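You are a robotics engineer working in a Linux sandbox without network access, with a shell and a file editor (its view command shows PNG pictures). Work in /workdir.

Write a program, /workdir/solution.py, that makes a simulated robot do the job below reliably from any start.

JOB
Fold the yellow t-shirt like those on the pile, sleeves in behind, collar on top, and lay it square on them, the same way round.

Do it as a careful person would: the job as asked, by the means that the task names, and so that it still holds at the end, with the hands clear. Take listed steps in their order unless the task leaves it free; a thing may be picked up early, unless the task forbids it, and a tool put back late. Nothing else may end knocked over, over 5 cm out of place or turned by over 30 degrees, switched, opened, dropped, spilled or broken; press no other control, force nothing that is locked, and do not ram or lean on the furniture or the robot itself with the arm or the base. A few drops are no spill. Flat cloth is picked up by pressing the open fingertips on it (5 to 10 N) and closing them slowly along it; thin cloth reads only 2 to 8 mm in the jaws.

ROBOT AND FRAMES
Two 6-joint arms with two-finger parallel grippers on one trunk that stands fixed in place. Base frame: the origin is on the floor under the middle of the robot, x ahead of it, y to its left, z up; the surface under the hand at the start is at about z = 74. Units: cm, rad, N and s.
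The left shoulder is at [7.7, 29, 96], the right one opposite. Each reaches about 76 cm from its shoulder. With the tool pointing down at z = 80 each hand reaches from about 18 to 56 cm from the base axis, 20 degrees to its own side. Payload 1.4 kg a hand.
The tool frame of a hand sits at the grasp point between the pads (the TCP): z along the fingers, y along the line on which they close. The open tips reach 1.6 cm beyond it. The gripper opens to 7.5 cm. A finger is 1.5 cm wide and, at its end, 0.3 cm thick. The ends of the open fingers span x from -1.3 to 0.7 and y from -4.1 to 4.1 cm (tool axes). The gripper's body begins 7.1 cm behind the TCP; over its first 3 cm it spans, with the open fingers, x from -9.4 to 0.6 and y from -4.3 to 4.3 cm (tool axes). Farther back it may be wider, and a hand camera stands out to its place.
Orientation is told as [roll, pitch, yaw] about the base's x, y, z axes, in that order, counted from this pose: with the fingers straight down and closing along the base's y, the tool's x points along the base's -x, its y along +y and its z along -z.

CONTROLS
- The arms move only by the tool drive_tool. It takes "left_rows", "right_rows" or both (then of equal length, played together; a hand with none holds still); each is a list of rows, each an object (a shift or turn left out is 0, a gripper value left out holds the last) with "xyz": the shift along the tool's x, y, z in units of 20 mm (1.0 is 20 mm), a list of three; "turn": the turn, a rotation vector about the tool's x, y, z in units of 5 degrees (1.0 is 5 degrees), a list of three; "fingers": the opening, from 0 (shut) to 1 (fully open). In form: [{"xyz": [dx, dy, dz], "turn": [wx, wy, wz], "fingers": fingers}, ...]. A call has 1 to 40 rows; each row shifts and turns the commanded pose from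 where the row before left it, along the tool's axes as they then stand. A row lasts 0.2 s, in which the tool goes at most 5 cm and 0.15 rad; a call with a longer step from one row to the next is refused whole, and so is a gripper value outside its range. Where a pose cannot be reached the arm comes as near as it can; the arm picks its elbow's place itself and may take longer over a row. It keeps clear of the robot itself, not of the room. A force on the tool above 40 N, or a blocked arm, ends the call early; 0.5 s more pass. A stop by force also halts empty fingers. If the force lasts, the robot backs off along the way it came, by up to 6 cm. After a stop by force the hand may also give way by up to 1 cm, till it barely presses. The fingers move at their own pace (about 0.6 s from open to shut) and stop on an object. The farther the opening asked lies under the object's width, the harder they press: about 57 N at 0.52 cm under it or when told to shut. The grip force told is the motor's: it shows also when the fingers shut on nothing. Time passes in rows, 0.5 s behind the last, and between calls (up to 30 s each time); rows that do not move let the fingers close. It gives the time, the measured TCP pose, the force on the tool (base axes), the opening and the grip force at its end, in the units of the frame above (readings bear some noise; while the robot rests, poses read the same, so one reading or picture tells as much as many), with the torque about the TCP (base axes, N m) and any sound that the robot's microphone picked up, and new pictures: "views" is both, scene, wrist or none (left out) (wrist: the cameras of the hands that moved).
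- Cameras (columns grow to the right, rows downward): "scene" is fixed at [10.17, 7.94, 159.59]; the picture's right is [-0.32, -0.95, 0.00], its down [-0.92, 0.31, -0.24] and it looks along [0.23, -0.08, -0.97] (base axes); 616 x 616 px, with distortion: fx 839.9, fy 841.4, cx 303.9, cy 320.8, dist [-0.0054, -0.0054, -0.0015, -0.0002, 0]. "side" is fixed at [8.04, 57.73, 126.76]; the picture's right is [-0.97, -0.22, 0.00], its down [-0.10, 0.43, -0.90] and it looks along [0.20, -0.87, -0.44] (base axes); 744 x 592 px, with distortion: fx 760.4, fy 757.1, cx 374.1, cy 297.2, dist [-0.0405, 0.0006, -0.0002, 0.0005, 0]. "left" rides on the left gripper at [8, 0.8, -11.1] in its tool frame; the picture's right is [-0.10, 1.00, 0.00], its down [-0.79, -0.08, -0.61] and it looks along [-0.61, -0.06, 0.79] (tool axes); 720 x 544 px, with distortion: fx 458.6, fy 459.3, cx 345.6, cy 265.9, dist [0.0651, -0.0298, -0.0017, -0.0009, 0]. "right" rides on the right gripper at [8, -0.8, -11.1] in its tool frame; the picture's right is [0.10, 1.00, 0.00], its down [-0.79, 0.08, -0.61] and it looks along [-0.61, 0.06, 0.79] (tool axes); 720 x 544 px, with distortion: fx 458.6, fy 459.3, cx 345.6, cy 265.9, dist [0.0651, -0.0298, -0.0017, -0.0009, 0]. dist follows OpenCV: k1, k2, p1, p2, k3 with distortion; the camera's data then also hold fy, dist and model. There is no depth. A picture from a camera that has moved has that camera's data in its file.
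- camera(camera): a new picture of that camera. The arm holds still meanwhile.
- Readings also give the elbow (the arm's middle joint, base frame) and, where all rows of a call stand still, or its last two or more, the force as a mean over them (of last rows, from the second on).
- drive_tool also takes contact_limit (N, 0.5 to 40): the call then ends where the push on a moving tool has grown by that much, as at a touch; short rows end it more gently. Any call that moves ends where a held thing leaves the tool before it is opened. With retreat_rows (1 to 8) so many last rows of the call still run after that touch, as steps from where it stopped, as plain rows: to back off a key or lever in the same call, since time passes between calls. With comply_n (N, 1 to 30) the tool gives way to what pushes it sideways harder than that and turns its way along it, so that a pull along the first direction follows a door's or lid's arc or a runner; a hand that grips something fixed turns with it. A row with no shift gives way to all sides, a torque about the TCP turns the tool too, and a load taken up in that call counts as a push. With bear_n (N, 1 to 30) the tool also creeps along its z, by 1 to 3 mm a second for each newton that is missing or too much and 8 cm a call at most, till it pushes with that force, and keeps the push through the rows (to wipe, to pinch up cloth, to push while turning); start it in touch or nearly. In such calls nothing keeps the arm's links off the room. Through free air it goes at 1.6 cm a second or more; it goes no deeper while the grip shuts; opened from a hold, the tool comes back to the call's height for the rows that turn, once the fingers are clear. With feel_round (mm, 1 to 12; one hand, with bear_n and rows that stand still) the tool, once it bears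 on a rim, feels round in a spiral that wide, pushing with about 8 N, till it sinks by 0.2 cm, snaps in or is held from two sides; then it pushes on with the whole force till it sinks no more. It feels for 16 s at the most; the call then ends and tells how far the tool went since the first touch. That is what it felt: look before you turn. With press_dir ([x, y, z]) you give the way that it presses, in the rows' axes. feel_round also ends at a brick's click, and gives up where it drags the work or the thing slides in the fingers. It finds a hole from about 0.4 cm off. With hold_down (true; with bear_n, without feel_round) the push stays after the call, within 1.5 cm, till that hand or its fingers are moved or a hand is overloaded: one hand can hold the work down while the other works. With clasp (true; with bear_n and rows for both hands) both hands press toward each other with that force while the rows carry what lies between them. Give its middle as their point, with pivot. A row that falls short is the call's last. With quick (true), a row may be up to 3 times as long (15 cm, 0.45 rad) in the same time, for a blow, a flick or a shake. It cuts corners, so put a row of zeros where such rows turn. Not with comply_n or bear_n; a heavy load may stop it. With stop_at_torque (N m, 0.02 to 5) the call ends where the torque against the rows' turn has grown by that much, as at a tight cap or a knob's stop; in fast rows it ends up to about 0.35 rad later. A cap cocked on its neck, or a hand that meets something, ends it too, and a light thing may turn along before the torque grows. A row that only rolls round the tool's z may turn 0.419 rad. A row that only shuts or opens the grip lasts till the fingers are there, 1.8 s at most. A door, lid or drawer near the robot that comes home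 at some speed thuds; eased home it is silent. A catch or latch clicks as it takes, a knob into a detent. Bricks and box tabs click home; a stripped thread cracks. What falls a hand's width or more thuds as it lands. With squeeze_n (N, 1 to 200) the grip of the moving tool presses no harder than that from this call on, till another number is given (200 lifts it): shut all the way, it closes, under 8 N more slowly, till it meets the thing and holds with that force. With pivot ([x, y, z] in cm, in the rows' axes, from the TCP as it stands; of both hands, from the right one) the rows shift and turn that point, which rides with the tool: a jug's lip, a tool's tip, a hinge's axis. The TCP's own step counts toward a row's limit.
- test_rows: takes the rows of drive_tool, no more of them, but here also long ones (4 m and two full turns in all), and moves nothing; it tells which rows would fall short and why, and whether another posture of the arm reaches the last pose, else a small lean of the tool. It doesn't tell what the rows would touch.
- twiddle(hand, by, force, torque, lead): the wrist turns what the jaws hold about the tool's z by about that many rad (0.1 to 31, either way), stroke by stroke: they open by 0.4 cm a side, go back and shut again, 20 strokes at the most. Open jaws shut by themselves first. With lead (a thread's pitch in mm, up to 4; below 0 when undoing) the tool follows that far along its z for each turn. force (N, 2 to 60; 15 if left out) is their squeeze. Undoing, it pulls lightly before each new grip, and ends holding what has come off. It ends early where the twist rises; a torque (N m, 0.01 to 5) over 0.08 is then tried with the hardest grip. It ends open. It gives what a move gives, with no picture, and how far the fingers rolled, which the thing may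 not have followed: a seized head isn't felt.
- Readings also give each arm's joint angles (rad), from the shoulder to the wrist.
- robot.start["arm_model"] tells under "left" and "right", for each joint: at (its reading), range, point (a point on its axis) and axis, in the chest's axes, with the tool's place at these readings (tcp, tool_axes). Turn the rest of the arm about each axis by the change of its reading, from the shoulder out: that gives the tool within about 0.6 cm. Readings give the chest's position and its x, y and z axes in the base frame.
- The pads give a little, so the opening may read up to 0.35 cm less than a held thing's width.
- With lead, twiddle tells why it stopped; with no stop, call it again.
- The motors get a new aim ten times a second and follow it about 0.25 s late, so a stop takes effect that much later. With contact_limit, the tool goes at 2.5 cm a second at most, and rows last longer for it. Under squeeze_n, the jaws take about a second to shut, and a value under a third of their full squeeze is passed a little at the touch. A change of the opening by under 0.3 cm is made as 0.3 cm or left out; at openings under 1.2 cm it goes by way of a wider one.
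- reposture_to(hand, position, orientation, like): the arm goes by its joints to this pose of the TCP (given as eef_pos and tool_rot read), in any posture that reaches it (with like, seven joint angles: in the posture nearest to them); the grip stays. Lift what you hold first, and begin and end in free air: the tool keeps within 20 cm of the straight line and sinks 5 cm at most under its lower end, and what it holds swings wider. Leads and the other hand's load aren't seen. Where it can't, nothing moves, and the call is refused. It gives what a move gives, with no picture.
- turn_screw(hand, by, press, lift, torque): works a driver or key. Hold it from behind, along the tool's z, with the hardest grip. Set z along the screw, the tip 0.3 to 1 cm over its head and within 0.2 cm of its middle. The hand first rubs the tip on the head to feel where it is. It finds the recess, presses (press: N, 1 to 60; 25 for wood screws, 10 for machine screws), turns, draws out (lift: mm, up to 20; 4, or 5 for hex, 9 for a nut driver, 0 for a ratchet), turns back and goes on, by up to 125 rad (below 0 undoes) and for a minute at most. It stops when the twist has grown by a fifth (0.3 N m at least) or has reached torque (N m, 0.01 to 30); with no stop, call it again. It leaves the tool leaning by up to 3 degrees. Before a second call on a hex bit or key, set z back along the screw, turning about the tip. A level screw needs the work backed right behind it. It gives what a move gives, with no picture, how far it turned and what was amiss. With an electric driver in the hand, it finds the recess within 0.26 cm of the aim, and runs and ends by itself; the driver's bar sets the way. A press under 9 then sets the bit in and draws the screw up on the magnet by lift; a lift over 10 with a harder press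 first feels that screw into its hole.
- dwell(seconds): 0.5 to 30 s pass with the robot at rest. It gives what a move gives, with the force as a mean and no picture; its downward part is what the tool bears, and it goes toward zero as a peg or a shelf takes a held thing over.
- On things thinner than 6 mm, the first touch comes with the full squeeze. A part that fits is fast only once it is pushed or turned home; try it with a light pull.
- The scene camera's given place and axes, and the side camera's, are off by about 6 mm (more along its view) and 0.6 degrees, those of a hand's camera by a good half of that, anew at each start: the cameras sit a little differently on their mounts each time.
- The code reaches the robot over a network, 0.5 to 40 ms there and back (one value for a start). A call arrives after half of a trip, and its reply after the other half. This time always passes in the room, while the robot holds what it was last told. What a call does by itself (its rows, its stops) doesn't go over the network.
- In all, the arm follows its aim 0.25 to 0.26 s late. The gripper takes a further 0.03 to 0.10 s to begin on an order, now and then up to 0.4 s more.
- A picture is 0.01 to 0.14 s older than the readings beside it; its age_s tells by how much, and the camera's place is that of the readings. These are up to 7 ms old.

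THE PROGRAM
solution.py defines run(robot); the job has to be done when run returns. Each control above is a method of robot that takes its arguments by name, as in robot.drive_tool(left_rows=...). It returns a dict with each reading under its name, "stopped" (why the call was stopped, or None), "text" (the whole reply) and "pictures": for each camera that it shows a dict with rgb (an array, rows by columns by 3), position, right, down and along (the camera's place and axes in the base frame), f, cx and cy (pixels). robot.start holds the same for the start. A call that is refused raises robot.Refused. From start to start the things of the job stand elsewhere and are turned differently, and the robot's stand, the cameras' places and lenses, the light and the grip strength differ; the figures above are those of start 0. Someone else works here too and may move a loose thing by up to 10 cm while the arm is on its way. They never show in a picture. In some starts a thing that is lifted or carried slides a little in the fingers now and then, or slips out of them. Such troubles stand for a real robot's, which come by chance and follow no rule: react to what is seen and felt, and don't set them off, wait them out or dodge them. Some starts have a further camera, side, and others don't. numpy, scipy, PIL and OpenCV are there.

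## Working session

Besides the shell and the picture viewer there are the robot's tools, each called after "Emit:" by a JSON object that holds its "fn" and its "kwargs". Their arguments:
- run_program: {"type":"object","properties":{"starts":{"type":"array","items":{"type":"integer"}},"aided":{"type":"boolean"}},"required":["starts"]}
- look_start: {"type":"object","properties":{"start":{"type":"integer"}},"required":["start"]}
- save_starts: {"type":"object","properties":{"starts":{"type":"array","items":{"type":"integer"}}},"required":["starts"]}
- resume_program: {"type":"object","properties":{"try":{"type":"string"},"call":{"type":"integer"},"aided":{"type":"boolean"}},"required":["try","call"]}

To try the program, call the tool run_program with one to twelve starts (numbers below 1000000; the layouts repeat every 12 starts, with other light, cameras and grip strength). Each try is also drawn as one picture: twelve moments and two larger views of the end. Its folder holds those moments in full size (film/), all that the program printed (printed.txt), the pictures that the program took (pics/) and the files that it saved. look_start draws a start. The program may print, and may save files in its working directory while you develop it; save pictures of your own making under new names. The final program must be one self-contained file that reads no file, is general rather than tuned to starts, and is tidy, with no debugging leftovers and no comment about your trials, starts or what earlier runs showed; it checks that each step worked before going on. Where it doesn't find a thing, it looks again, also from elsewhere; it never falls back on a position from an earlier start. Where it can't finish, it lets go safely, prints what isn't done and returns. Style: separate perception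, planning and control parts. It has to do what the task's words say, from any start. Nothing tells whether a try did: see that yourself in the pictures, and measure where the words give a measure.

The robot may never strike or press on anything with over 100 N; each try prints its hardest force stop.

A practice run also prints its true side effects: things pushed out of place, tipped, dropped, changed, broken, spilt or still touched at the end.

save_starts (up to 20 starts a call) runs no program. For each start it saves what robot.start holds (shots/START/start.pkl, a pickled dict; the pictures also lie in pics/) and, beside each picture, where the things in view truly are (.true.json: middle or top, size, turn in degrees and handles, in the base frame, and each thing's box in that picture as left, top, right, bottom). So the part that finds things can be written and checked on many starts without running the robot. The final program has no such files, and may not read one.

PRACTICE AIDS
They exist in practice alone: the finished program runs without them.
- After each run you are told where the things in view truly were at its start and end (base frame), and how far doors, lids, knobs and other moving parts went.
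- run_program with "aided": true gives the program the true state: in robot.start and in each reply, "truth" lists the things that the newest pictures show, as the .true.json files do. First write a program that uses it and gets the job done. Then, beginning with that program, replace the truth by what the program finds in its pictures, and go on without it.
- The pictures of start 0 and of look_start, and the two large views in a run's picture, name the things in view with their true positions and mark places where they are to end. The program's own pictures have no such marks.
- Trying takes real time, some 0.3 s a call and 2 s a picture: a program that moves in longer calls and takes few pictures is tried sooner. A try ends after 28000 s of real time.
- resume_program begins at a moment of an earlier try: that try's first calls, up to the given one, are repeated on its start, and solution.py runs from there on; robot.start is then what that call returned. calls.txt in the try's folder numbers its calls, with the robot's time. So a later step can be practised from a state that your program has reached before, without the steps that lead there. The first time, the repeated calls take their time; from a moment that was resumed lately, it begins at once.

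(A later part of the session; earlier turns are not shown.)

```bash
cd /workdir && cat src/h_job.py
```

```text
# ======================================================================================
# The job
# ======================================================================================

class Job:
    """Each step looks at the shirt, checks the step before it, acts, and returns the step that comes next."""

    MAX_STEPS = 90

    def __init__(self, robot):
        self.start, self.refused = robot.start, robot.Refused
        self.start = start_of(robot)  # DEV
        models = {hand: ArmModel(self.start, hand) for hand in HANDS}
        self.room = Room()
        planner = MotionPlanner(models, self.room)
        self.arms = Arms(robot, planner, Calibration(models))
        self.eyes = Eyes(self.arms, self.room)
        self.hands = Hands(self.arms, self.eyes)
        self.grasps, self.sites, self.recogniser = Grasps(planner), Sites(planner), Recogniser()
        self.lays = []           # the names of the lays since the last trouble
        self.lane = None         # of the last lay
        self.flaps = 0           # so many side folds since the shirt lay flat
        self.expected = None     # how the shirt is to lie when it is flat
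        self.hem = None          # where it lay as the shoulders were folded over it
        self.refusals = Counter()
        self.trouble = None      # the last one

    def run(self):
        """Whether the job is done. Between steps the hands hold nothing."""
        step, misses = self.get_bearings, 0
        step = restore(self) or step  # DEV
        for _ in range(self.MAX_STEPS):
            if checkpoint(self, step): return True  # DEV
            try:
                step, misses = step(), 0
            except (Trouble, self.refused) as trouble:
                log("  TROUBLE", trouble)  # DEV
                self.trouble = str(trouble)
                self.grasps.failed += [(hand, pinch.place) for hand, pinch in self.hands.tried.items()]
                misses = misses + 1 if isinstance(trouble, Missed) else 0
                if not 0 < misses < 3:
                    self.let_go()
                    step = self.spread if self.room.pile else self.get_bearings
            if step is None:
                return True
        with suppress(Trouble, self.refused):
            self.eyes.park()
        return False

    def passes(self, check, *faults):
        """Faults are 1 at their limits. Each refusal makes that check a little milder, so the job comes to an end."""
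        passed = max(faults) < 1 + 0.1 * self.refusals[check]
        self.refusals[check] += not passed
        return passed

    def let_go(self):
        """After trouble: cloth that still hangs from a hand is laid on the table."""
        hanging = [hand for hand in self.hands.held if self.arms.opening(hand) > Hands.EMPTY
                   and self.arms.tip(hand)[2] > TABLE_Z + 10]
        with suppress(Trouble, self.refused):
            self.hands.release([hand for hand in HANDS if hand not in hanging[:1]])
            if hanging:
                self.lays = []
                self.eyes.park([OTHER[hanging[0]]])
                self.lay_by_one_hand(BY_ONE_TIP, self.arms.tip(hanging[0])[:2])
        with suppress(Trouble, self.refused):
            self.hands.release()

    def get_bearings(self):
        views = [View(name, picture) for name, picture in self.start["pictures"].items()]
        for view in views:
            self.room.add(view)
        self.room.update()
        views = self.eyes.calibrate(self.eyes.survey(2.0).centre) + self.eyes.scan_table()
        self.find_pile(find_patch(views, RED, 5.0, self.room.heights < TABLE_Z + Room.WALL))
        return self.spread

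    def find_pile(self, near):
        if near is None:
            raise Trouble("the pile is not in sight")
        self.room.pile = pile_in(self.eyes.survey_stack(RED, near))
        self.room.update()
        log("  PILE", show(self.room.pile))  # DEV

    # Spreading the shirt out, face down with its collar toward the robot

    def best_hang(self, top, layout, yoke, earlier):
        """The hang that leads soonest to a flat shirt, with its grasp; earlier are the lays before it, the last first."""
        grasp = self.grasps.for_hang(top, SHOULDER_HANG, yoke) if earlier[:1] != [SHOULDER_HANG.name] else None
        options = [(0.7 * grasp.cost, SHOULDER_HANG, grasp)] if grasp else []
        for hang in OTHER_HANGS:
            grasp = self.grasps.for_hang(top, hang, layout)
            if grasp and earlier[:3].count(hang.name) < 2:
                lane_cost = self.sites.lane(hang.lay(), HANDS, hang.width)[1]
                cost = hang.detour + 0.7 * grasp.cost + 0.2 * lane_cost + 1.5 * earlier[:2].count(hang.name)
                if lane_cost < CRAMPED:
                    options.append((cost, hang, grasp))
        return min(options, key=lambda option: option[0])[1:] if options else None

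    def best_corner(self, top, layout):
        """The grasp and the lay that bring the ends of a diagonal to their own sides, its cuff nearer to the middle."""
        aside = self.sites.lane(BY_BOTH_ENDS, HANDS, 45)[0].origin[1]
        options = []
        for diagonal, detour in zip(DIAGONALS, (-0.15 * aside, 0.15 * aside)):
            for spot, lay in zip(diagonal, BY_CORNER.values()):
                for hand in HANDS:
                    grasp = self.grasps.corner(top, layout, spot, hand)
                    if grasp.cost < AWKWARD:
                        options.append((grasp.cost + detour + 0.5 * self.sites.lane(lay, [hand], 0)[1], grasp, lay))
                        log("  corner", spot.point, hand, round(grasp.cost, 1), round(options[-1][0], 1))  # DEV
        return min(options, key=lambda option: option[0])[1:] if options else None

    def spread(self, top=None):
        """Makes the one lay that suits how the shirt lies; each opens it farther."""
        top = top or self.eyes.survey(0.6 if self.lane else 2.0)
        layout, yoke = self.recogniser.recognise(top)
        earlier = list(takewhile(lambda name: name != "tip", reversed(self.lays)))
        stretched_out = self.lays[-1:] in (["tip"], ["corner"])
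        hang = len(earlier) < 12 and self.best_hang(top, layout, yoke, earlier)
        if hang:
            return self.hang(top, *hang)
        if self.lays[-2:] == ["tip"] * 2 or earlier[:1] == ["corner"]:
            grasp = self.grasps.ends(top, self.lane.axis)
            log("  ENDS", round(grasp.gap, 1), round(grasp.cost, 1))  # DEV
            if grasp.cost < AWKWARD and grasp.gap > 28:
                return self.lay_by_both_hands(top, grasp, BY_BOTH_ENDS, 45)
        corner = layout and "corner" not in earlier[:2] and len(earlier) < 12 and self.best_corner(top, layout)
        if corner:
            self.hands.take(top, corner[0])
            return self.lay_by_one_hand(corner[1], corner[0].frame.origin)
        if earlier and not stretched_out and earlier.count("apex") < 2:
            grasp = self.grasps.apex(top, self.lane.axis)
            log("  APEX", round(grasp.gap, 1), round(grasp.cost, 1))  # DEV
            if grasp.cost < AWKWARD and grasp.gap > 14 and self.sites.lane(BY_APEX, HANDS, grasp.gap + 3)[1] < CRAMPED:
                return self.lay_by_both_hands(top, grasp, BY_APEX, grasp.gap + 3)
        hand_costs = {hand: self.sites.lane(BY_ONE_TIP, [hand], 0)[1] for hand in HANDS}
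        grasp = self.grasps.tip(top, self.lane.origin if stretched_out else top.centre,
                                {hand: cost - min(hand_costs.values()) for hand, cost in hand_costs.items()})
        self.hands.take(top, grasp)
        return self.lay_by_one_hand(BY_ONE_TIP, grasp.frame.origin)

    def lay_by_one_hand(self, lay, place):
        """The point that hung lowest comes to lie at the lane's far end; it is mostly a corner."""
        self.lane, self.hands.gap = self.sites.lane(lay, self.hands.held, 0)[0], 0.0
        log("  LAY", lay.name, show(self.lane))  # DEV
        self.hands.lift(lay, Frame(place, 0.0), self.lane)
        return self.lay_down(lay)

    def lay_by_both_hands(self, top, grasp, lay, width):
        """Where the cloth turns out to be of another width, it gets another lane, or is laid slack."""
        lane, cost = self.sites.lane(lay, HANDS, width)
        log("  LAY", lay.name, show(lane), round(cost, 1))  # DEV
        self.hands.take(top, grasp)
        self.hands.lift(lay, grasp.frame, lane)
        self.lane = lane
        if abs(self.hands.gap - width) > 4:
            lane, cost = self.sites.lane(lay, HANDS, self.hands.gap)
            log("  RELANE", show(lane), round(cost, 1))  # DEV
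            if cost < CRAMPED + 6:
                self.lane = lane
            else:
                self.hands.gap = min(self.hands.gap, width + 2)
        return self.lay_down(lay)

    def lay_down(self, lay):
        self.hands.lay(lay, self.lane)
        self.lays.append(lay.name)
        self.hands.tried, self.grasps.failed = {}, []
        return self.spread

    def hang(self, top, hang, grasp):
        self.lay_by_both_hands(top, grasp, hang.lay(), hang.width)
        if hang.detour:
            return self.spread
        self.expected = Layout(self.lane.to_table(hang.laid(np.zeros(2))), self.lane.turn + np.pi, np.zeros((0, 2)))
        return self.check_flat

    def check_flat(self):
        top = self.eyes.survey()
        body = self.expected.fitted(top, sleeves=False).fitted(top, sleeves=False)
        cloth = body.to_local(top.points)
        sleeves = [np.sum(side * cloth[:, 1] > Shirt.HEM[1] + 1) * top.grid.step ** 2 for side in (1, -1)]
        log("  FLAT", show(body), np.round(sleeves), top.print_at)  # DEV
        if min(sleeves) < 10 or top.print_at is not None or not self.passes("flat", body.misfit / 0.5):
            return self.lay_again(top)
        self.expected, self.flaps = body, 0
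        self.lays = []
        return self.fold_sides(top)

    def lay_again(self, top):
        """Hanging by the shoulders once more mostly smooths the shirt, unless its collar has turned over."""
        yoke = Yoke.near(top, self.expected.to_table(Shirt.NECK), self.expected.turn)
        reach = np.ptp(self.expected.to_local(top.outline)[:, 0])
        log("  AGAIN", round(yoke.misfit, 2), round(reach, 1))  # DEV
        worth_it = reach > 35.0 and yoke.misfit < 0.6 and self.lays[-3:] != [SHOULDER_HANG.name] * 3
        grasp = self.grasps.for_hang(top, SHOULDER_HANG, yoke if worth_it and yoke.face < 0 else None)
        return self.hang(top, SHOULDER_HANG, grasp) if grasp else self.spread(top)

    # Folding

    def fold_sides(self, top=None):
        top, body = top or self.eyes.survey(), self.expected
        flap = flap_due(top, body)
        log("  WIDTHS", widths(body.to_local(top.outline)))  # DEV
        if flap is None:
            return self.fold_in_half(top)
        if self.flaps >= 7:
            raise Trouble("the sides do not stay folded in")
        log("  FLAP", flap.spot.point, round(flap.line, 1), type(flap).__name__)  # DEV
        pinch = flap.pinch(top, body)
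        self.hands.take(top, self.grasps.either_hand(pinch))
        self.hands.turn_over(flap.stations(body, pinch), flap.side * left_of(body.axis))
        self.flaps += 1
        return self.fold_sides

    def fold_in_half(self, top):
        """Takes the shoulders over to the hem: the sleeves end inside, and the collar on top, away from the robot."""
        strip = Packet.around(top, self.expected.turn)
        log("  STRIP", show(strip))  # DEV
        if not self.passes("strip", *np.abs(strip.size - (37.5, 16.8)) / 2.4, (1 - strip.filled) / 0.14):
            raise Trouble("the sides are not folded in neatly")
        grasp = self.grasps.strip_shoulders(top, strip)
        lane = Frame(grasp.frame.origin, strip.turn + np.pi)
        held = strip.to_local(lane.origin)
        self.hands.take(top, grasp, lane, tension=1.5)
        draw = np.clip(lane.origin[0] - NEAREST - 6.0, 0, 10)
        self.hands.fold_along(lane, lifting_path(draw))
        guess = Hem(strip.to_table((HEM_DRAW + draw - strip.size[0] / 2, 0)), lane.turn, strip.size[1])
        self.hem = guess.seen_in(self.arms.view("scene"))
        log("  HALVE", show(lane), "held", held, "hem", guess.to_local(self.hem.origin), round(self.hem.width, 1))  # DEV
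        self.hands.fold_along(Frame(self.hem.to_table((0, -held[1] - SETTLING)), lane.turn),
                              halving_path(held[0] - strip.size[0] / 2 + OVERHANG))
        self.hands.release(away_from=self.hem.to_table((-30, 0)))
        return self.lay_on_pile

    # Laying the folded shirt on the pile

    def lay_on_pile(self):
        """Takes the packet by its sides, and lays it on the pile from its fold on."""
        self.find_pile(self.room.pile.origin)
        top = self.eyes.survey(1.5)
        packet, pile = Packet.around(top, self.hem.turn), self.room.pile
        log("  PACKET", show(packet), top.print_at is not None and packet.to_local(top.print_at))  # DEV
        faults = *np.abs(packet.size - pile.size - ROUNDING) / 2.3, (1 - packet.filled) / 0.16
        if top.print_at is None or not self.passes("packet", *faults):
            raise Trouble("the shirt is not folded neatly")
        grasp = self.grasps.packet_sides(top, packet, self.hem, pile.turn)
        self.hands.take(top, grasp, tension=2.4, firm=0.42)
        held = packet.to_local(grasp.frame.origin)
        drop, level = held[0] + packet.size[0] / 2 + 0.5, pile.height + 1.0
        lane = Frame(pile.to_table(held - [drop + 0.2, 0]), pile.turn)
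        raising, lowering = raising_path(level + drop + 3), lowering_path(drop, level)
        ahead, height, pitch = raising[-1]
        start = Frame(grasp.frame.to_table((ahead, 0)), grasp.frame.turn)
        end = Frame(lane.to_table((lowering[0][0], 0)), lane.turn)
        self.hands.bear([(grasp.frame, *point) for point in raising]
                        + [(start.toward(end, part), 0, height, pitch) for part in (0.33, 0.67, 1)], 2.5)
        self.hands.bear([(lane, *point) for point in lowering], 2.0)
        self.hands.release(away_from=lane.to_table((drop, 0)), sweep=3.0)
        return self.inspect

    def inspect(self):
        """Ends the job where the shirt lies neatly on the pile; else it is taken off again."""
        pile = self.room.pile
        top = self.eyes.survey_stack(YELLOW, pile.origin)
        packet = Packet.around(top, pile.turn)
        edges = np.abs(np.abs(pile.to_local(packet.corners())) - (pile.size + (0, ROUNDING)) / 2)
        log("  FINAL", show(packet), pile.to_local(packet.origin), np.degrees(wrap(packet.turn - pile.turn)).round(1), "edges", edges.max().round(1), top.print_at is not None and packet.to_local(top.print_at))  # DEV
        if CFG.get('again'): return self.take_off_pile(top)  # DEV
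        log("  UNCOVERED", round(uncovered(top), 1)); snap(self.arms)  # DEV
        faults = edges.max() / 2.5, (1 - packet.filled) / 0.15, packet.stray / 1.5, uncovered(top) / 3.5
        if top.print_at is None or not self.passes("final", *faults):
            return self.take_off_pile(top)
        self.eyes.park()
        return None

    def take_off_pile(self, top):
        pile = self.room.pile
        place = top.points[length(top.points - (top.centre + pile.origin) / 2).argmin()]
        grasp = self.grasps.either_hand(Pinch(place, left_of(pile.axis), 4.5, pile.height + 3.0, 0.0, floor=pile.height))
        self.hands.take(top, grasp)
        self.hands.carry([(grasp.frame, 0, pile.height + 28)], 2.5)
        self.lays = []
        return self.lay_by_one_hand(BY_ONE_TIP, place)


def run(robot):
    job = Job(robot)
    if not job.run():
        print("Not done: the shirt does not lie neatly folded on the pile;", job.trouble or "it would not lie flat")
```

```bash
cd /workdir && cat src/e_tasks.py
```

```text
# ======================================================================================
# Planning: where to take the shirt
# ======================================================================================

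STRIP_WIDTH = 16.2   # of the shirt with its sides folded in; it spreads a little as it is folded in half
NARROWEST_GAP = 9.6  # between two hands that pinch side by side
AWKWARD = 5.0        # pinches that cost more are not tried
CRAMPED = 22.0       # nor are lanes that cost more


def tip_pinch(top, toward):
    """A pinch of the cloth's farthest point that way."""
    tip = top.outline[(top.outline @ toward).argmax()]
    outward = unit(tip - top.points[length(top.points - tip) < 3.5].mean(0))
    return Pinch(tip - 3.2 * outward, outward, 4.2, 1.0, strictness=3.0)


def edge_at(top, point, outward):
    """Where a line through point leaves the cloth."""
    line = point + np.arange(-5, 5, 0.1)[:, None] * outward
    inside = top.grid.sample(top.depth, line) > 0
    return line[np.flatnonzero(inside)[-1]] if inside.any() else point


def corner_near(top, point, outward):
    """The point of the outline near that one which stands out farthest."""
    away = length(top.outline - point)
    near = away < max(5.0, away.min() + 1)
    return top.outline[near][(top.outline[near] @ outward - 0.15 * away[near]).argmax()]


@dataclass
class Spot:
    """A place to pinch on an edge or at a corner, in the frame of the shirt; the pinch takes in so deep a bite."""
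    point: tuple
    outward: tuple
    find: callable = edge_at
    bite: float = 2.2
    strictness: float = 3.0

    def on(self, side):
        return replace(self, point=np.multiply(self.point, (1, side)), outward=unit(self.outward) * (1, side))

    def pair(self):
        return self.on(1), self.on(-1)

    @property
    def held(self):
        return self.point - self.bite * self.outward

    def pinch(self, top, place, **options):
        """The pinch on the cloth as it is seen; place tells where points of the shirt lie on the table."""
        outward = unit(place(self.point - 0.5 * self.outward) - place(self.point - 1.5 * self.outward))
        edge = self.find(top, place(self.point), outward)
        return Pinch(edge - self.bite * outward, outward, self.bite + 1.3, strictness=self.strictness, **options)


SHOULDER = Spot((14.6, 12.5), (0.87, 0.49), strictness=2.0)
HEM_CORNER = Spot(Shirt.HEM, (-1, 1), corner_near, 2.8)
CUFF_CORNER = Spot(Shirt.CUFF, (0.16, 1), corner_near, 2.6)
SLEEVE = Spot((6.0, 21.0), (0, 1), edge_at, 2.2, 6.0)
HEM_FLAP = Spot((-18.0, 13.0), (-0.5, 1), corner_near, 3.0, 6.0)
STRIP_SHOULDER = Spot((16.9, 7.2), (0.9, 0.44), edge_at, 3.0, 6.0)
PACKET_SIDE = Spot((-7.0, 9.0), (0, 1), edge_at, 4.0, 6.0)


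@dataclass
class Grasp:
    """Pinches (hand: Pinch) that are made together."""
    pinches: dict
    cost: float = 0.0

    @property
    def gap(self):
        return length(self.pinches["left"].place - self.pinches["right"].place) if len(self.pinches) > 1 else 0.0

    @property
    def frame(self):
        """From between the hands, headed so that the left one is on the left."""
        places = [self.pinches[hand].place for hand in HANDS if hand in self.pinches]
        return Frame(np.mean(places, 0), wrap(heading(places[0] - places[-1]) - np.pi / 2))


def flip_twist(outward):
    """Cloth that lies behind the hands is turned over as it is laid ahead of them, so each pinch is mirrored.

    This is the turn that it takes, for a pinch that points that way from straight ahead."""
    return -1.2 * math.sin(2 * outward) * (math.cos(outward) > 0)


def cheapest(options):
    return min(options, key=lambda option: option.cost, default=Grasp({}, np.inf))


@dataclass
class Hang:
    """A way to hang the shirt by two spots, the left hand's first. The spots are told with the shirt face up."""
    name: str
    spots: tuple
    then: list           # the pairs of spots that are taken next
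    detour: float        # the more lays have to follow it, the greater
    slack: float = 0.0   # so much cloth is left bunched at the hands, to keep the far end within reach
    drag: float = 1.0    # so far the cloth is drawn over the table, which smooths it
    stretch: float = 8.0  # the hands draw apart by so much at the most

    @property
    def width(self):
        return length(self.spots[0].held - self.spots[1].held)

    def laid(self, points):
        """Where points of the shirt come to lie along the lane."""
        left, right = (spot.held for spot in self.spots)
        frame = Frame((left + right) / 2, heading(left - right) - np.pi / 2)
        return frame.to_local(points) * (np.sign(frame.to_local((0, 0))[0]), 1) - (self.slack, 0)

    def lay(self):
        cover = np.maximum(self.laid(Shirt.EDGE[::4]), (-2 if self.slack else -np.inf, -np.inf))
        depth = cover[:, 0].max()
        sequel = [[(*self.laid(spot.point - 0.5 * spot.outward), heading(self.laid(spot.point) - self.laid(spot.held)))
                   for spot in pair] for pair in self.then]
        path = np.array([(depth + self.drag, depth + 5), (depth + self.drag + 4, depth + 3), (3, 4), (0, 0)]) + (0, self.slack)
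        path[-1] = 0, 1.2 + self.slack / 4
        return Lay(self.name, tuple(path), cover, [sequel], self.width + self.stretch)


# Hung by the shoulders with its front toward the robot, the shirt is laid face down, ready for folding.
# The other hangs lay it face up, so that its shoulders can be taken that way round.
SHOULDER_HANG = Hang("shoulders", SHOULDER.pair(),
                     [spot.pair() for spot in (SLEEVE, HEM_FLAP, STRIP_SHOULDER, PACKET_SIDE)], 0.0, drag=3.5, stretch=5.0)
OTHER_HANGS = (Hang("hem", HEM_CORNER.pair(), [SHOULDER.pair()], 2.0, slack=7.0),
               Hang("side", (HEM_CORNER.on(-1), CUFF_CORNER.on(-1)), [SHOULDER.pair()], 2.0),
               Hang("side", (CUFF_CORNER.on(1), HEM_CORNER.on(1)), [SHOULDER.pair()], 2.0))

# The ends of the shirt's diagonals. Hung by one, each end in the hand of its own side, it is laid face up too.
DIAGONALS = (HEM_CORNER.on(1), CUFF_CORNER.on(-1)), (CUFF_CORNER.on(1), HEM_CORNER.on(-1))


class Grasps:
    """Chooses pinches and the hands that make them."""

    def __init__(self, planner):
        self.planner = planner
        self.failed = []         # hand and place of the pinches that came to nothing, as the shirt lies now

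    def rated(self, pinches, end_turn=None, hanging=True):
        """With end_turn, the pair of hands will turn to that heading while they hold."""
        grasp = Grasp(pinches)
        if end_turn is not None:
            turn = grasp.frame.turn
            grasp.pinches = {hand: replace(pinch, twist=wrap(end_turn - turn) + hanging * flip_twist(heading(pinch.outward) - turn))
                             for hand, pinch in pinches.items()}
        failed = any(hand in pinches and length(pinches[hand].place - place) < 3 for hand, place in self.failed)
        grasp.cost = self.planner.pinch_axes(grasp.pinches)[1] + AWKWARD * failed
        return grasp

    def either_hand(self, pinch):
        return cheapest([self.rated({hand: pinch}) for hand in HANDS])

    def either_way(self, pinches, end_turn=None):
        return cheapest([self.rated(dict(zip(HANDS, pinches[::order])), end_turn) for order in (1, -1)])

    def tip(self, top, away_from, hand_costs):
        """One hand at a point of the bundle that lies far from that place."""
        pinches = [tip_pinch(top, toward) for toward in direction(np.radians(np.arange(0, 360, 30)))]
        pinches.sort(key=lambda pinch: -length(pinch.place - away_from))
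        options = []
        for pinch in pinches:
            shortfall = length(pinches[0].place - away_from) - length(pinch.place - away_from)
            for hand in HANDS:
                options.append(self.rated({hand: pinch}))
                options[-1].cost += hand_costs[hand] + 0.5 * shortfall
            if cheapest(options).cost < 2.0 + min(hand_costs.values()):
                break
        return cheapest(options)

    def corner(self, top, layout, spot, hand):
        """That hand at a corner of the shirt, if it lies open."""
        spot = replace(spot.on(layout.face), bite=3.2)
        return self.rated({hand: spot.pinch(top, layout.place)}) if layout.exposed(spot.point) else Grasp({}, np.inf)

    def ends(self, top, axis):
        return self.either_way([tip_pinch(top, -axis), tip_pinch(top, axis)], 0.0)

    def strip_shoulders(self, top, strip):
        corner = np.maximum(strip.size / 2 - (1.8, 1.6), NARROWEST_GAP / 2 + 1.5)
        return self.either_way([spot.pinch(top, strip.to_table, height=0.6, scoop=0.08)
                                for spot in replace(STRIP_SHOULDER, point=corner).pair()])

    def packet_sides(self, top, packet, hem, end_turn):
        """Both sides of the packet, a little behind the collar. Where the upper half overhangs, the bite is deeper."""
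        spots = replace(PACKET_SIDE, point=packet.size / 2 - (5.5, 0)).pair()
        edges = np.array([edge_at(top, packet.to_table(spot.point), spot.outward[1] * left_of(packet.axis)) for spot in spots])
        overhang = hem.to_local(edges)[:, 1] * (1, -1) - hem.width / 2
        bites = PACKET_SIDE.bite + np.clip(overhang, 0, 2)
        bites -= max(0.0, bites.sum() + NARROWEST_GAP - length(edges[0] - edges[1])) / 2
        log("  overhang", overhang, "bites", bites)  # DEV
        return self.rated({hand: replace(spot, bite=bite).pinch(top, packet.to_table, height=1.0, scoop=0.25)
                           for hand, spot, bite in zip(HANDS, spots, bites)}, end_turn, hanging=False)

    def apex(self, top, axis):
        """The corner that hung lowest between two hands, and the nearer end of the edge that they held."""
        apex = tip_pinch(top, axis)
        options = [self.either_way([apex, tip_pinch(top, side * left_of(axis) - 0.4 * axis)], 0.0) for side in (1, -1)]
        return min(options, key=lambda grasp: grasp.cost + 0.4 * abs(grasp.gap - 24))

    def for_hang(self, top, hang, known):
        """The grasp for that hang, if its spots lie open and within reach; known is a layout or a yoke."""
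        spots = [spot.on(known.face) for spot in hang.spots] if known else []
        if not spots or not all(known.exposed(spot.point) for spot in spots):
            return None
        grasp = self.rated({hand: spot.pinch(top, known.place) for hand, spot in zip(HANDS, spots)}, 0.0)
        log("  option", hang.name, round(grasp.cost, 1), round(np.degrees(grasp.frame.turn)), round(grasp.gap / hang.width, 2))  # DEV
        return grasp if grasp.cost < AWKWARD and abs(grasp.frame.turn) < 2.1 and 0.72 < grasp.gap / hang.width < 1.25 else None


# ======================================================================================
# Planning: where to lay the shirt
# ======================================================================================

@dataclass
class Lay:
    """A way to lay hanging cloth down along a lane, drawing it toward the lane's origin."""
    name: str
    path: tuple          # of the hands: so far ahead, so high
    cover: np.ndarray    # points round where the cloth comes to lie
    sequels: list        # what may follow, each as pairs of pinches (so far ahead, so far left, closing along that heading)
    widest: float = 0.0  # so far the hands may draw apart
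    turns: tuple = tuple(range(-30, 31, 5))

    def shortened(self, part):
        return replace(self, path=tuple(np.multiply(point, part) for point in self.path[:-2]) + self.path[-2:])


def rectangle(near, far, half_width):
    return resample(np.array([(near, half_width), (far, half_width), (far, -half_width), (near, -half_width)]), 28)


BY_ONE_TIP = Lay("tip", ((44, 46), (3, 4), (0, 1.5)), rectangle(-3, 42, 10),
                 [[((-1, 0, 0), (39, 0, 0))], [((39, 0, 0), (-1, 0, 0))]], turns=tuple(range(-90, 91, 10)))
BY_CORNER = {hand: replace(BY_ONE_TIP, name="corner", turns=-SIDE[hand] * np.arange(50, 91, 10)) for hand in HANDS}
BY_BOTH_ENDS = Lay("ends", ((30, 36), (34, 29), (3, 4), (0, 1.2)), rectangle(-3, 28, 26),
                   [[((24, 12, 0.6), (24, -12, -0.6)), ((-2, 22, -1.2), (-2, -22, 1.2))]], 50.0)
BY_APEX = Lay("apex", ((38, 43), (42, 40), (3, 4), (0, 1.2)), rectangle(-3, 38, 20),
              [[((31, 12, 0.6), (31, -12, -0.6))]], 50.0)


class Sites:
    """Finds places where the shirt lies on bare table and the hands reach what they take next."""

    RADII = np.arange(12.0, 92.0, 2.0)
    CLOSINGS = np.radians(np.arange(0, 180, 15))
    HEIGHTS = np.arange(1.0, 54.0, 4.0)

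    def __init__(self, planner):
        self.planner, self.room = planner, planner.room
        arm = planner.arms["left"]
        places = arm.base[:2] + self.RADII[:, None] * [1, 0]

        def least(tips, axes, cost, reserve=3.3):
            return (cost + 5 * planner.strain("left", *arm.solve(tips[..., None, :], axes), reserve)).min(-1)

        self.pinch_costs = np.array([least(above(places, 0.5), *planner.pinch_postures("left", Pinch(places[0], outward, 0)))
                                     for outward in direction(self.CLOSINGS)])
        leans = np.radians(np.arange(-30, 95, 5))
        axes = tool_axes(0 * leans, leans[:, None] * [1, 0])
        self.carry_costs = np.array([least(above(places, height), axes, 0.15 * leans ** 2, 4.5 if height < 6 else 2.3)
                                     for height in self.HEIGHTS])

    def reach_cost(self, hand, places, height=0.5, closing=None):
        """The cost of having a hand there, or of a pinch there that closes along that heading."""
        arm = self.planner.arms[hand]
        if closing is None:
            table, row = self.carry_costs, np.full(places.shape[:-1], np.abs(self.HEIGHTS - height).argmin())
        else:
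            table, row = self.pinch_costs, np.round((closing - arm.bearing(places)) / self.CLOSINGS[1]) % len(self.CLOSINGS)
        column = np.interp(arm.distance(places), self.RADII, np.arange(len(self.RADII)))
        return (ndimage.map_coordinates(table, [row, column], order=1) + 2 * np.maximum(NEAREST + 1 - places[..., 0], 0)
                + 0.7 * np.maximum(26 - self.planner.arms[OTHER[hand]].distance(places), 0)
                + 1.5 * np.maximum(4.5 - self.room.off_walls(places), 0)
                + 1.5 * np.maximum(5.5 - self.room.off_pile(above(places, height)), 0))

    def crowding_cost(self, places):
        """Grows as one hand comes near the line along which the other arm reaches out."""
        aside = np.inf
        for hand in HANDS:
            ray, line = direction(self.planner.arms[hand].bearing(places[hand])), places[OTHER[hand]] - places[hand]
            across, beyond = -SIDE[hand] * (line * left_of(ray)).sum(-1), (line * ray).sum(-1)
            aside = np.minimum(aside, across + np.maximum(beyond, 0) / 2)
        return np.interp(aside, (-20, 2, 8, 18, 24), (20, 6, 1.8, 0.4, 0))

    def pair_cost(self, lanes, pair):
        """The cost of the left and the right hand's pinches in each lane."""
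        places = {hand: lanes.to_table([pinch])[:, 0] for hand, pinch in zip(HANDS, pair)}
        return self.crowding_cost(places) + sum(self.reach_cost(hand, places[hand], closing=lanes.turn[:, 0] + pinch[2])
                                                for hand, pinch in zip(HANDS, pair))

    def cover_cost(self, lanes, cover):
        points = lanes.to_table(np.vstack([cover, (cover[::4] + cover.mean(0)) / 2]))
        return (0.07 * np.maximum(2.0 - self.room.clearance(points), 0) ** 2
                + 0.5 * np.maximum(3.0 - self.room.off_pile(above(points, 0)), 0) ** 2).sum(-1)

    def lane(self, lay, hands, gap):
        """The best lane for that lay, and its cost."""
        origins = Grid((24, -30), (52, 50), 1.5).points().reshape(-1, 1, 2)
        lanes = Frame(np.tile(origins, (len(lay.turns), 1, 1)), np.repeat(np.radians(lay.turns), len(origins))[:, None])
        sequel = np.min([sum(self.pair_cost(lanes, pair) for pair in pairs) for pairs in lay.sequels], 0)
        cost = self.cover_cost(lanes, lay.cover) + 0.3 * lanes.turn[:, 0] ** 2 + sequel
        for ahead, height in lay.path[:-2] + lay.path[-1:]:
            places = {hand: lanes.to_table([(ahead, SIDE[hand] * gap / 2)])[:, 0] for hand in hands}
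            cost += sum(self.reach_cost(hand, places[hand], height) for hand in hands)
            if len(hands) > 1:
                cost += 0.5 * self.crowding_cost(places)
        best = cost.argmin()
        self.parts = self.cover_cost(lanes, lay.cover)[best], sequel[best]  # DEV
        return Frame(lanes.origin[best, 0], lanes.turn[best, 0]), cost[best]


# ======================================================================================
# Planning: the folds
# ======================================================================================

@dataclass
class Flap:
    """A part of the shirt's side that one hand folds in, so that the fold lies line from the shirt's middle."""
    spot: Spot
    line: float

    @property
    def side(self):
        return np.sign(self.spot.point[1])

    def pinch(self, top, body):
        """The hand turns while it holds: the pinch goes over into its mirror image."""
        pinch = self.spot.pinch(top, body.to_table)
        return replace(pinch, twist=2 * wrap(body.turn + self.side * np.pi / 2 - heading(pinch.outward)))

    def stations(self, body, pinch):
        """The way of the hand: where its tips go, and how far it has turned there."""
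        ahead, aside = body.to_local(pinch.place)
        return [(above(body.to_table((along, self.side * across)), height), turned * pinch.twist)
                for along, across, height, turned in self.arch(ahead, abs(aside))]


class SleeveFlap(Flap):
    DRIFT = 1.8          # so far the hand goes toward the collar, which makes the side below the sleeve follow

    def arch(self, ahead, aside):
        bunched = np.clip(0.8 + 0.4 * (Shirt.CUFF[1] - abs(self.spot.point[1])), 0.8, 2.4)
        across = max(2 * (aside - self.line) - 1.0 + bunched, 3.0)
        peak = 2.6 + 0.3 * across
        return [(ahead + self.DRIFT * part, aside - across * part, height, part)
                for part, height in ((0.17, 0.55 * peak), (0.5, peak), (0.87, 0.65 * peak + 0.3), (1, 2.1))]


class HemFlap(Flap):
    ALONG = -16.6        # where the pinched corner belongs
    OVERSHOOT = 3.0      # a narrow flap turns over only if it is first taken so much too far

    def arch(self, ahead, aside):
        cloth = math.hypot(ahead - self.ALONG, aside)
        end = min(2 * (self.line + 0.9) - cloth, cloth - 2.0)
        return [(ahead + 0.3 * (self.ALONG - ahead), aside - 1, 3.3, 0.1), (self.ALONG, (cloth + end) / 2 - 1.2, 5.5, 0.5),
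                (self.ALONG, end - self.OVERSHOOT, 5.0, 1), (self.ALONG, end - 0.8 * self.OVERSHOOT, 3.5, 1),
                (self.ALONG, end, 2.1, 1)]


def flap_due(top, body):
    """The flap to fold next: first the sleeves, then a corner of the hem that has not followed them.

    The second side makes up for the width that the first one has left."""
    outline = body.to_local(top.outline)

    def outermost(side, near, far):
        part = outline[(near < outline[:, 0]) & (outline[:, 0] < far)]
        if not len(part):
            raise Trouble("the shirt has shifted")
        return part[side * part[:, 1] > (side * part[:, 1]).max() - 0.4].mean(0)

    def line(side, near, far):
        other = abs(outermost(-side, near, far)[1])
        return STRIP_WIDTH / 2 + (np.clip(0.8 * (STRIP_WIDTH / 2 - other), -1.0, 0.8) if other < 11.5 else 0.0)

    for side in (1, -1):
        cuff = outermost(side, 1, 15)
        if abs(cuff[1]) > 12.5:
            return SleeveFlap(replace(SLEEVE.on(side), point=cuff), line(side, -2, 10))
    hem = {side: abs(outermost(side, -20, -7)[1]) for side in (1, -1)}
    side = max(hem, key=hem.get)
    if hem[side] < 12.6 and sum(hem.values()) < STRIP_WIDTH + 3.0:
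        return None
    spot, lower = HEM_FLAP.on(side), outline[outline[:, 0] < -7]
    return HemFlap(replace(spot, point=lower[(lower @ spot.outward).argmax()]), line(side, -20, -7))


# Paths of two hands along a lane: so far ahead, so high, and a third figure for the hands' attitude.

HEM_DRAW = 6.7       # about so far the hem follows as the shoulders are lifted
OVERHANG = 2.0       # so far the collar is taken beyond the hem
SETTLING = 0.9       # so far the upper half settles to the left, the side that was folded in last


def lifting_path(draw):
    """Lifts the shoulders of the strip, and draws it so much nearer."""
    return (0, 4, 0.0), (-1, 9, 0.1), (-2.5 - draw, 13, 0.2)


def halving_path(end):
    """Takes the lifted shoulders over, to end so far ahead; the third figure is how far they have turned over."""
    return (end - 19, 14, 0.4), (end - 12, 14.5, 0.5), (end - 6, 11.5, 0.7), (end - 2, 6.5, 0.9), (end, 2.8, 1.0)


def raising_path(height):
    """Peels a packet off the table; the third figure pitches the fingers along with it."""
    return (0, 6, 0.2), (-2, 11, 0.5), (-5, height, 0.8)


def lowering_path(drop, base):
    """Sets a packet's fold, which hangs so far under the hands, on its base; then lays the packet forward, taut."""
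    arc = [(drop * math.cos(angle) - back, base + 0.5 + (drop - 1) * math.sin(angle), pitch)
           for angle, back, pitch in ((np.pi / 2, 1.5, 0.8), (1.2, 1.5, 0.7), (0.85, 1.2, 0.5))]
    return [*arc, (0.88 * drop - 0.7, base + 7, 0.3), (drop, base + 2.5, 0.0)]
```

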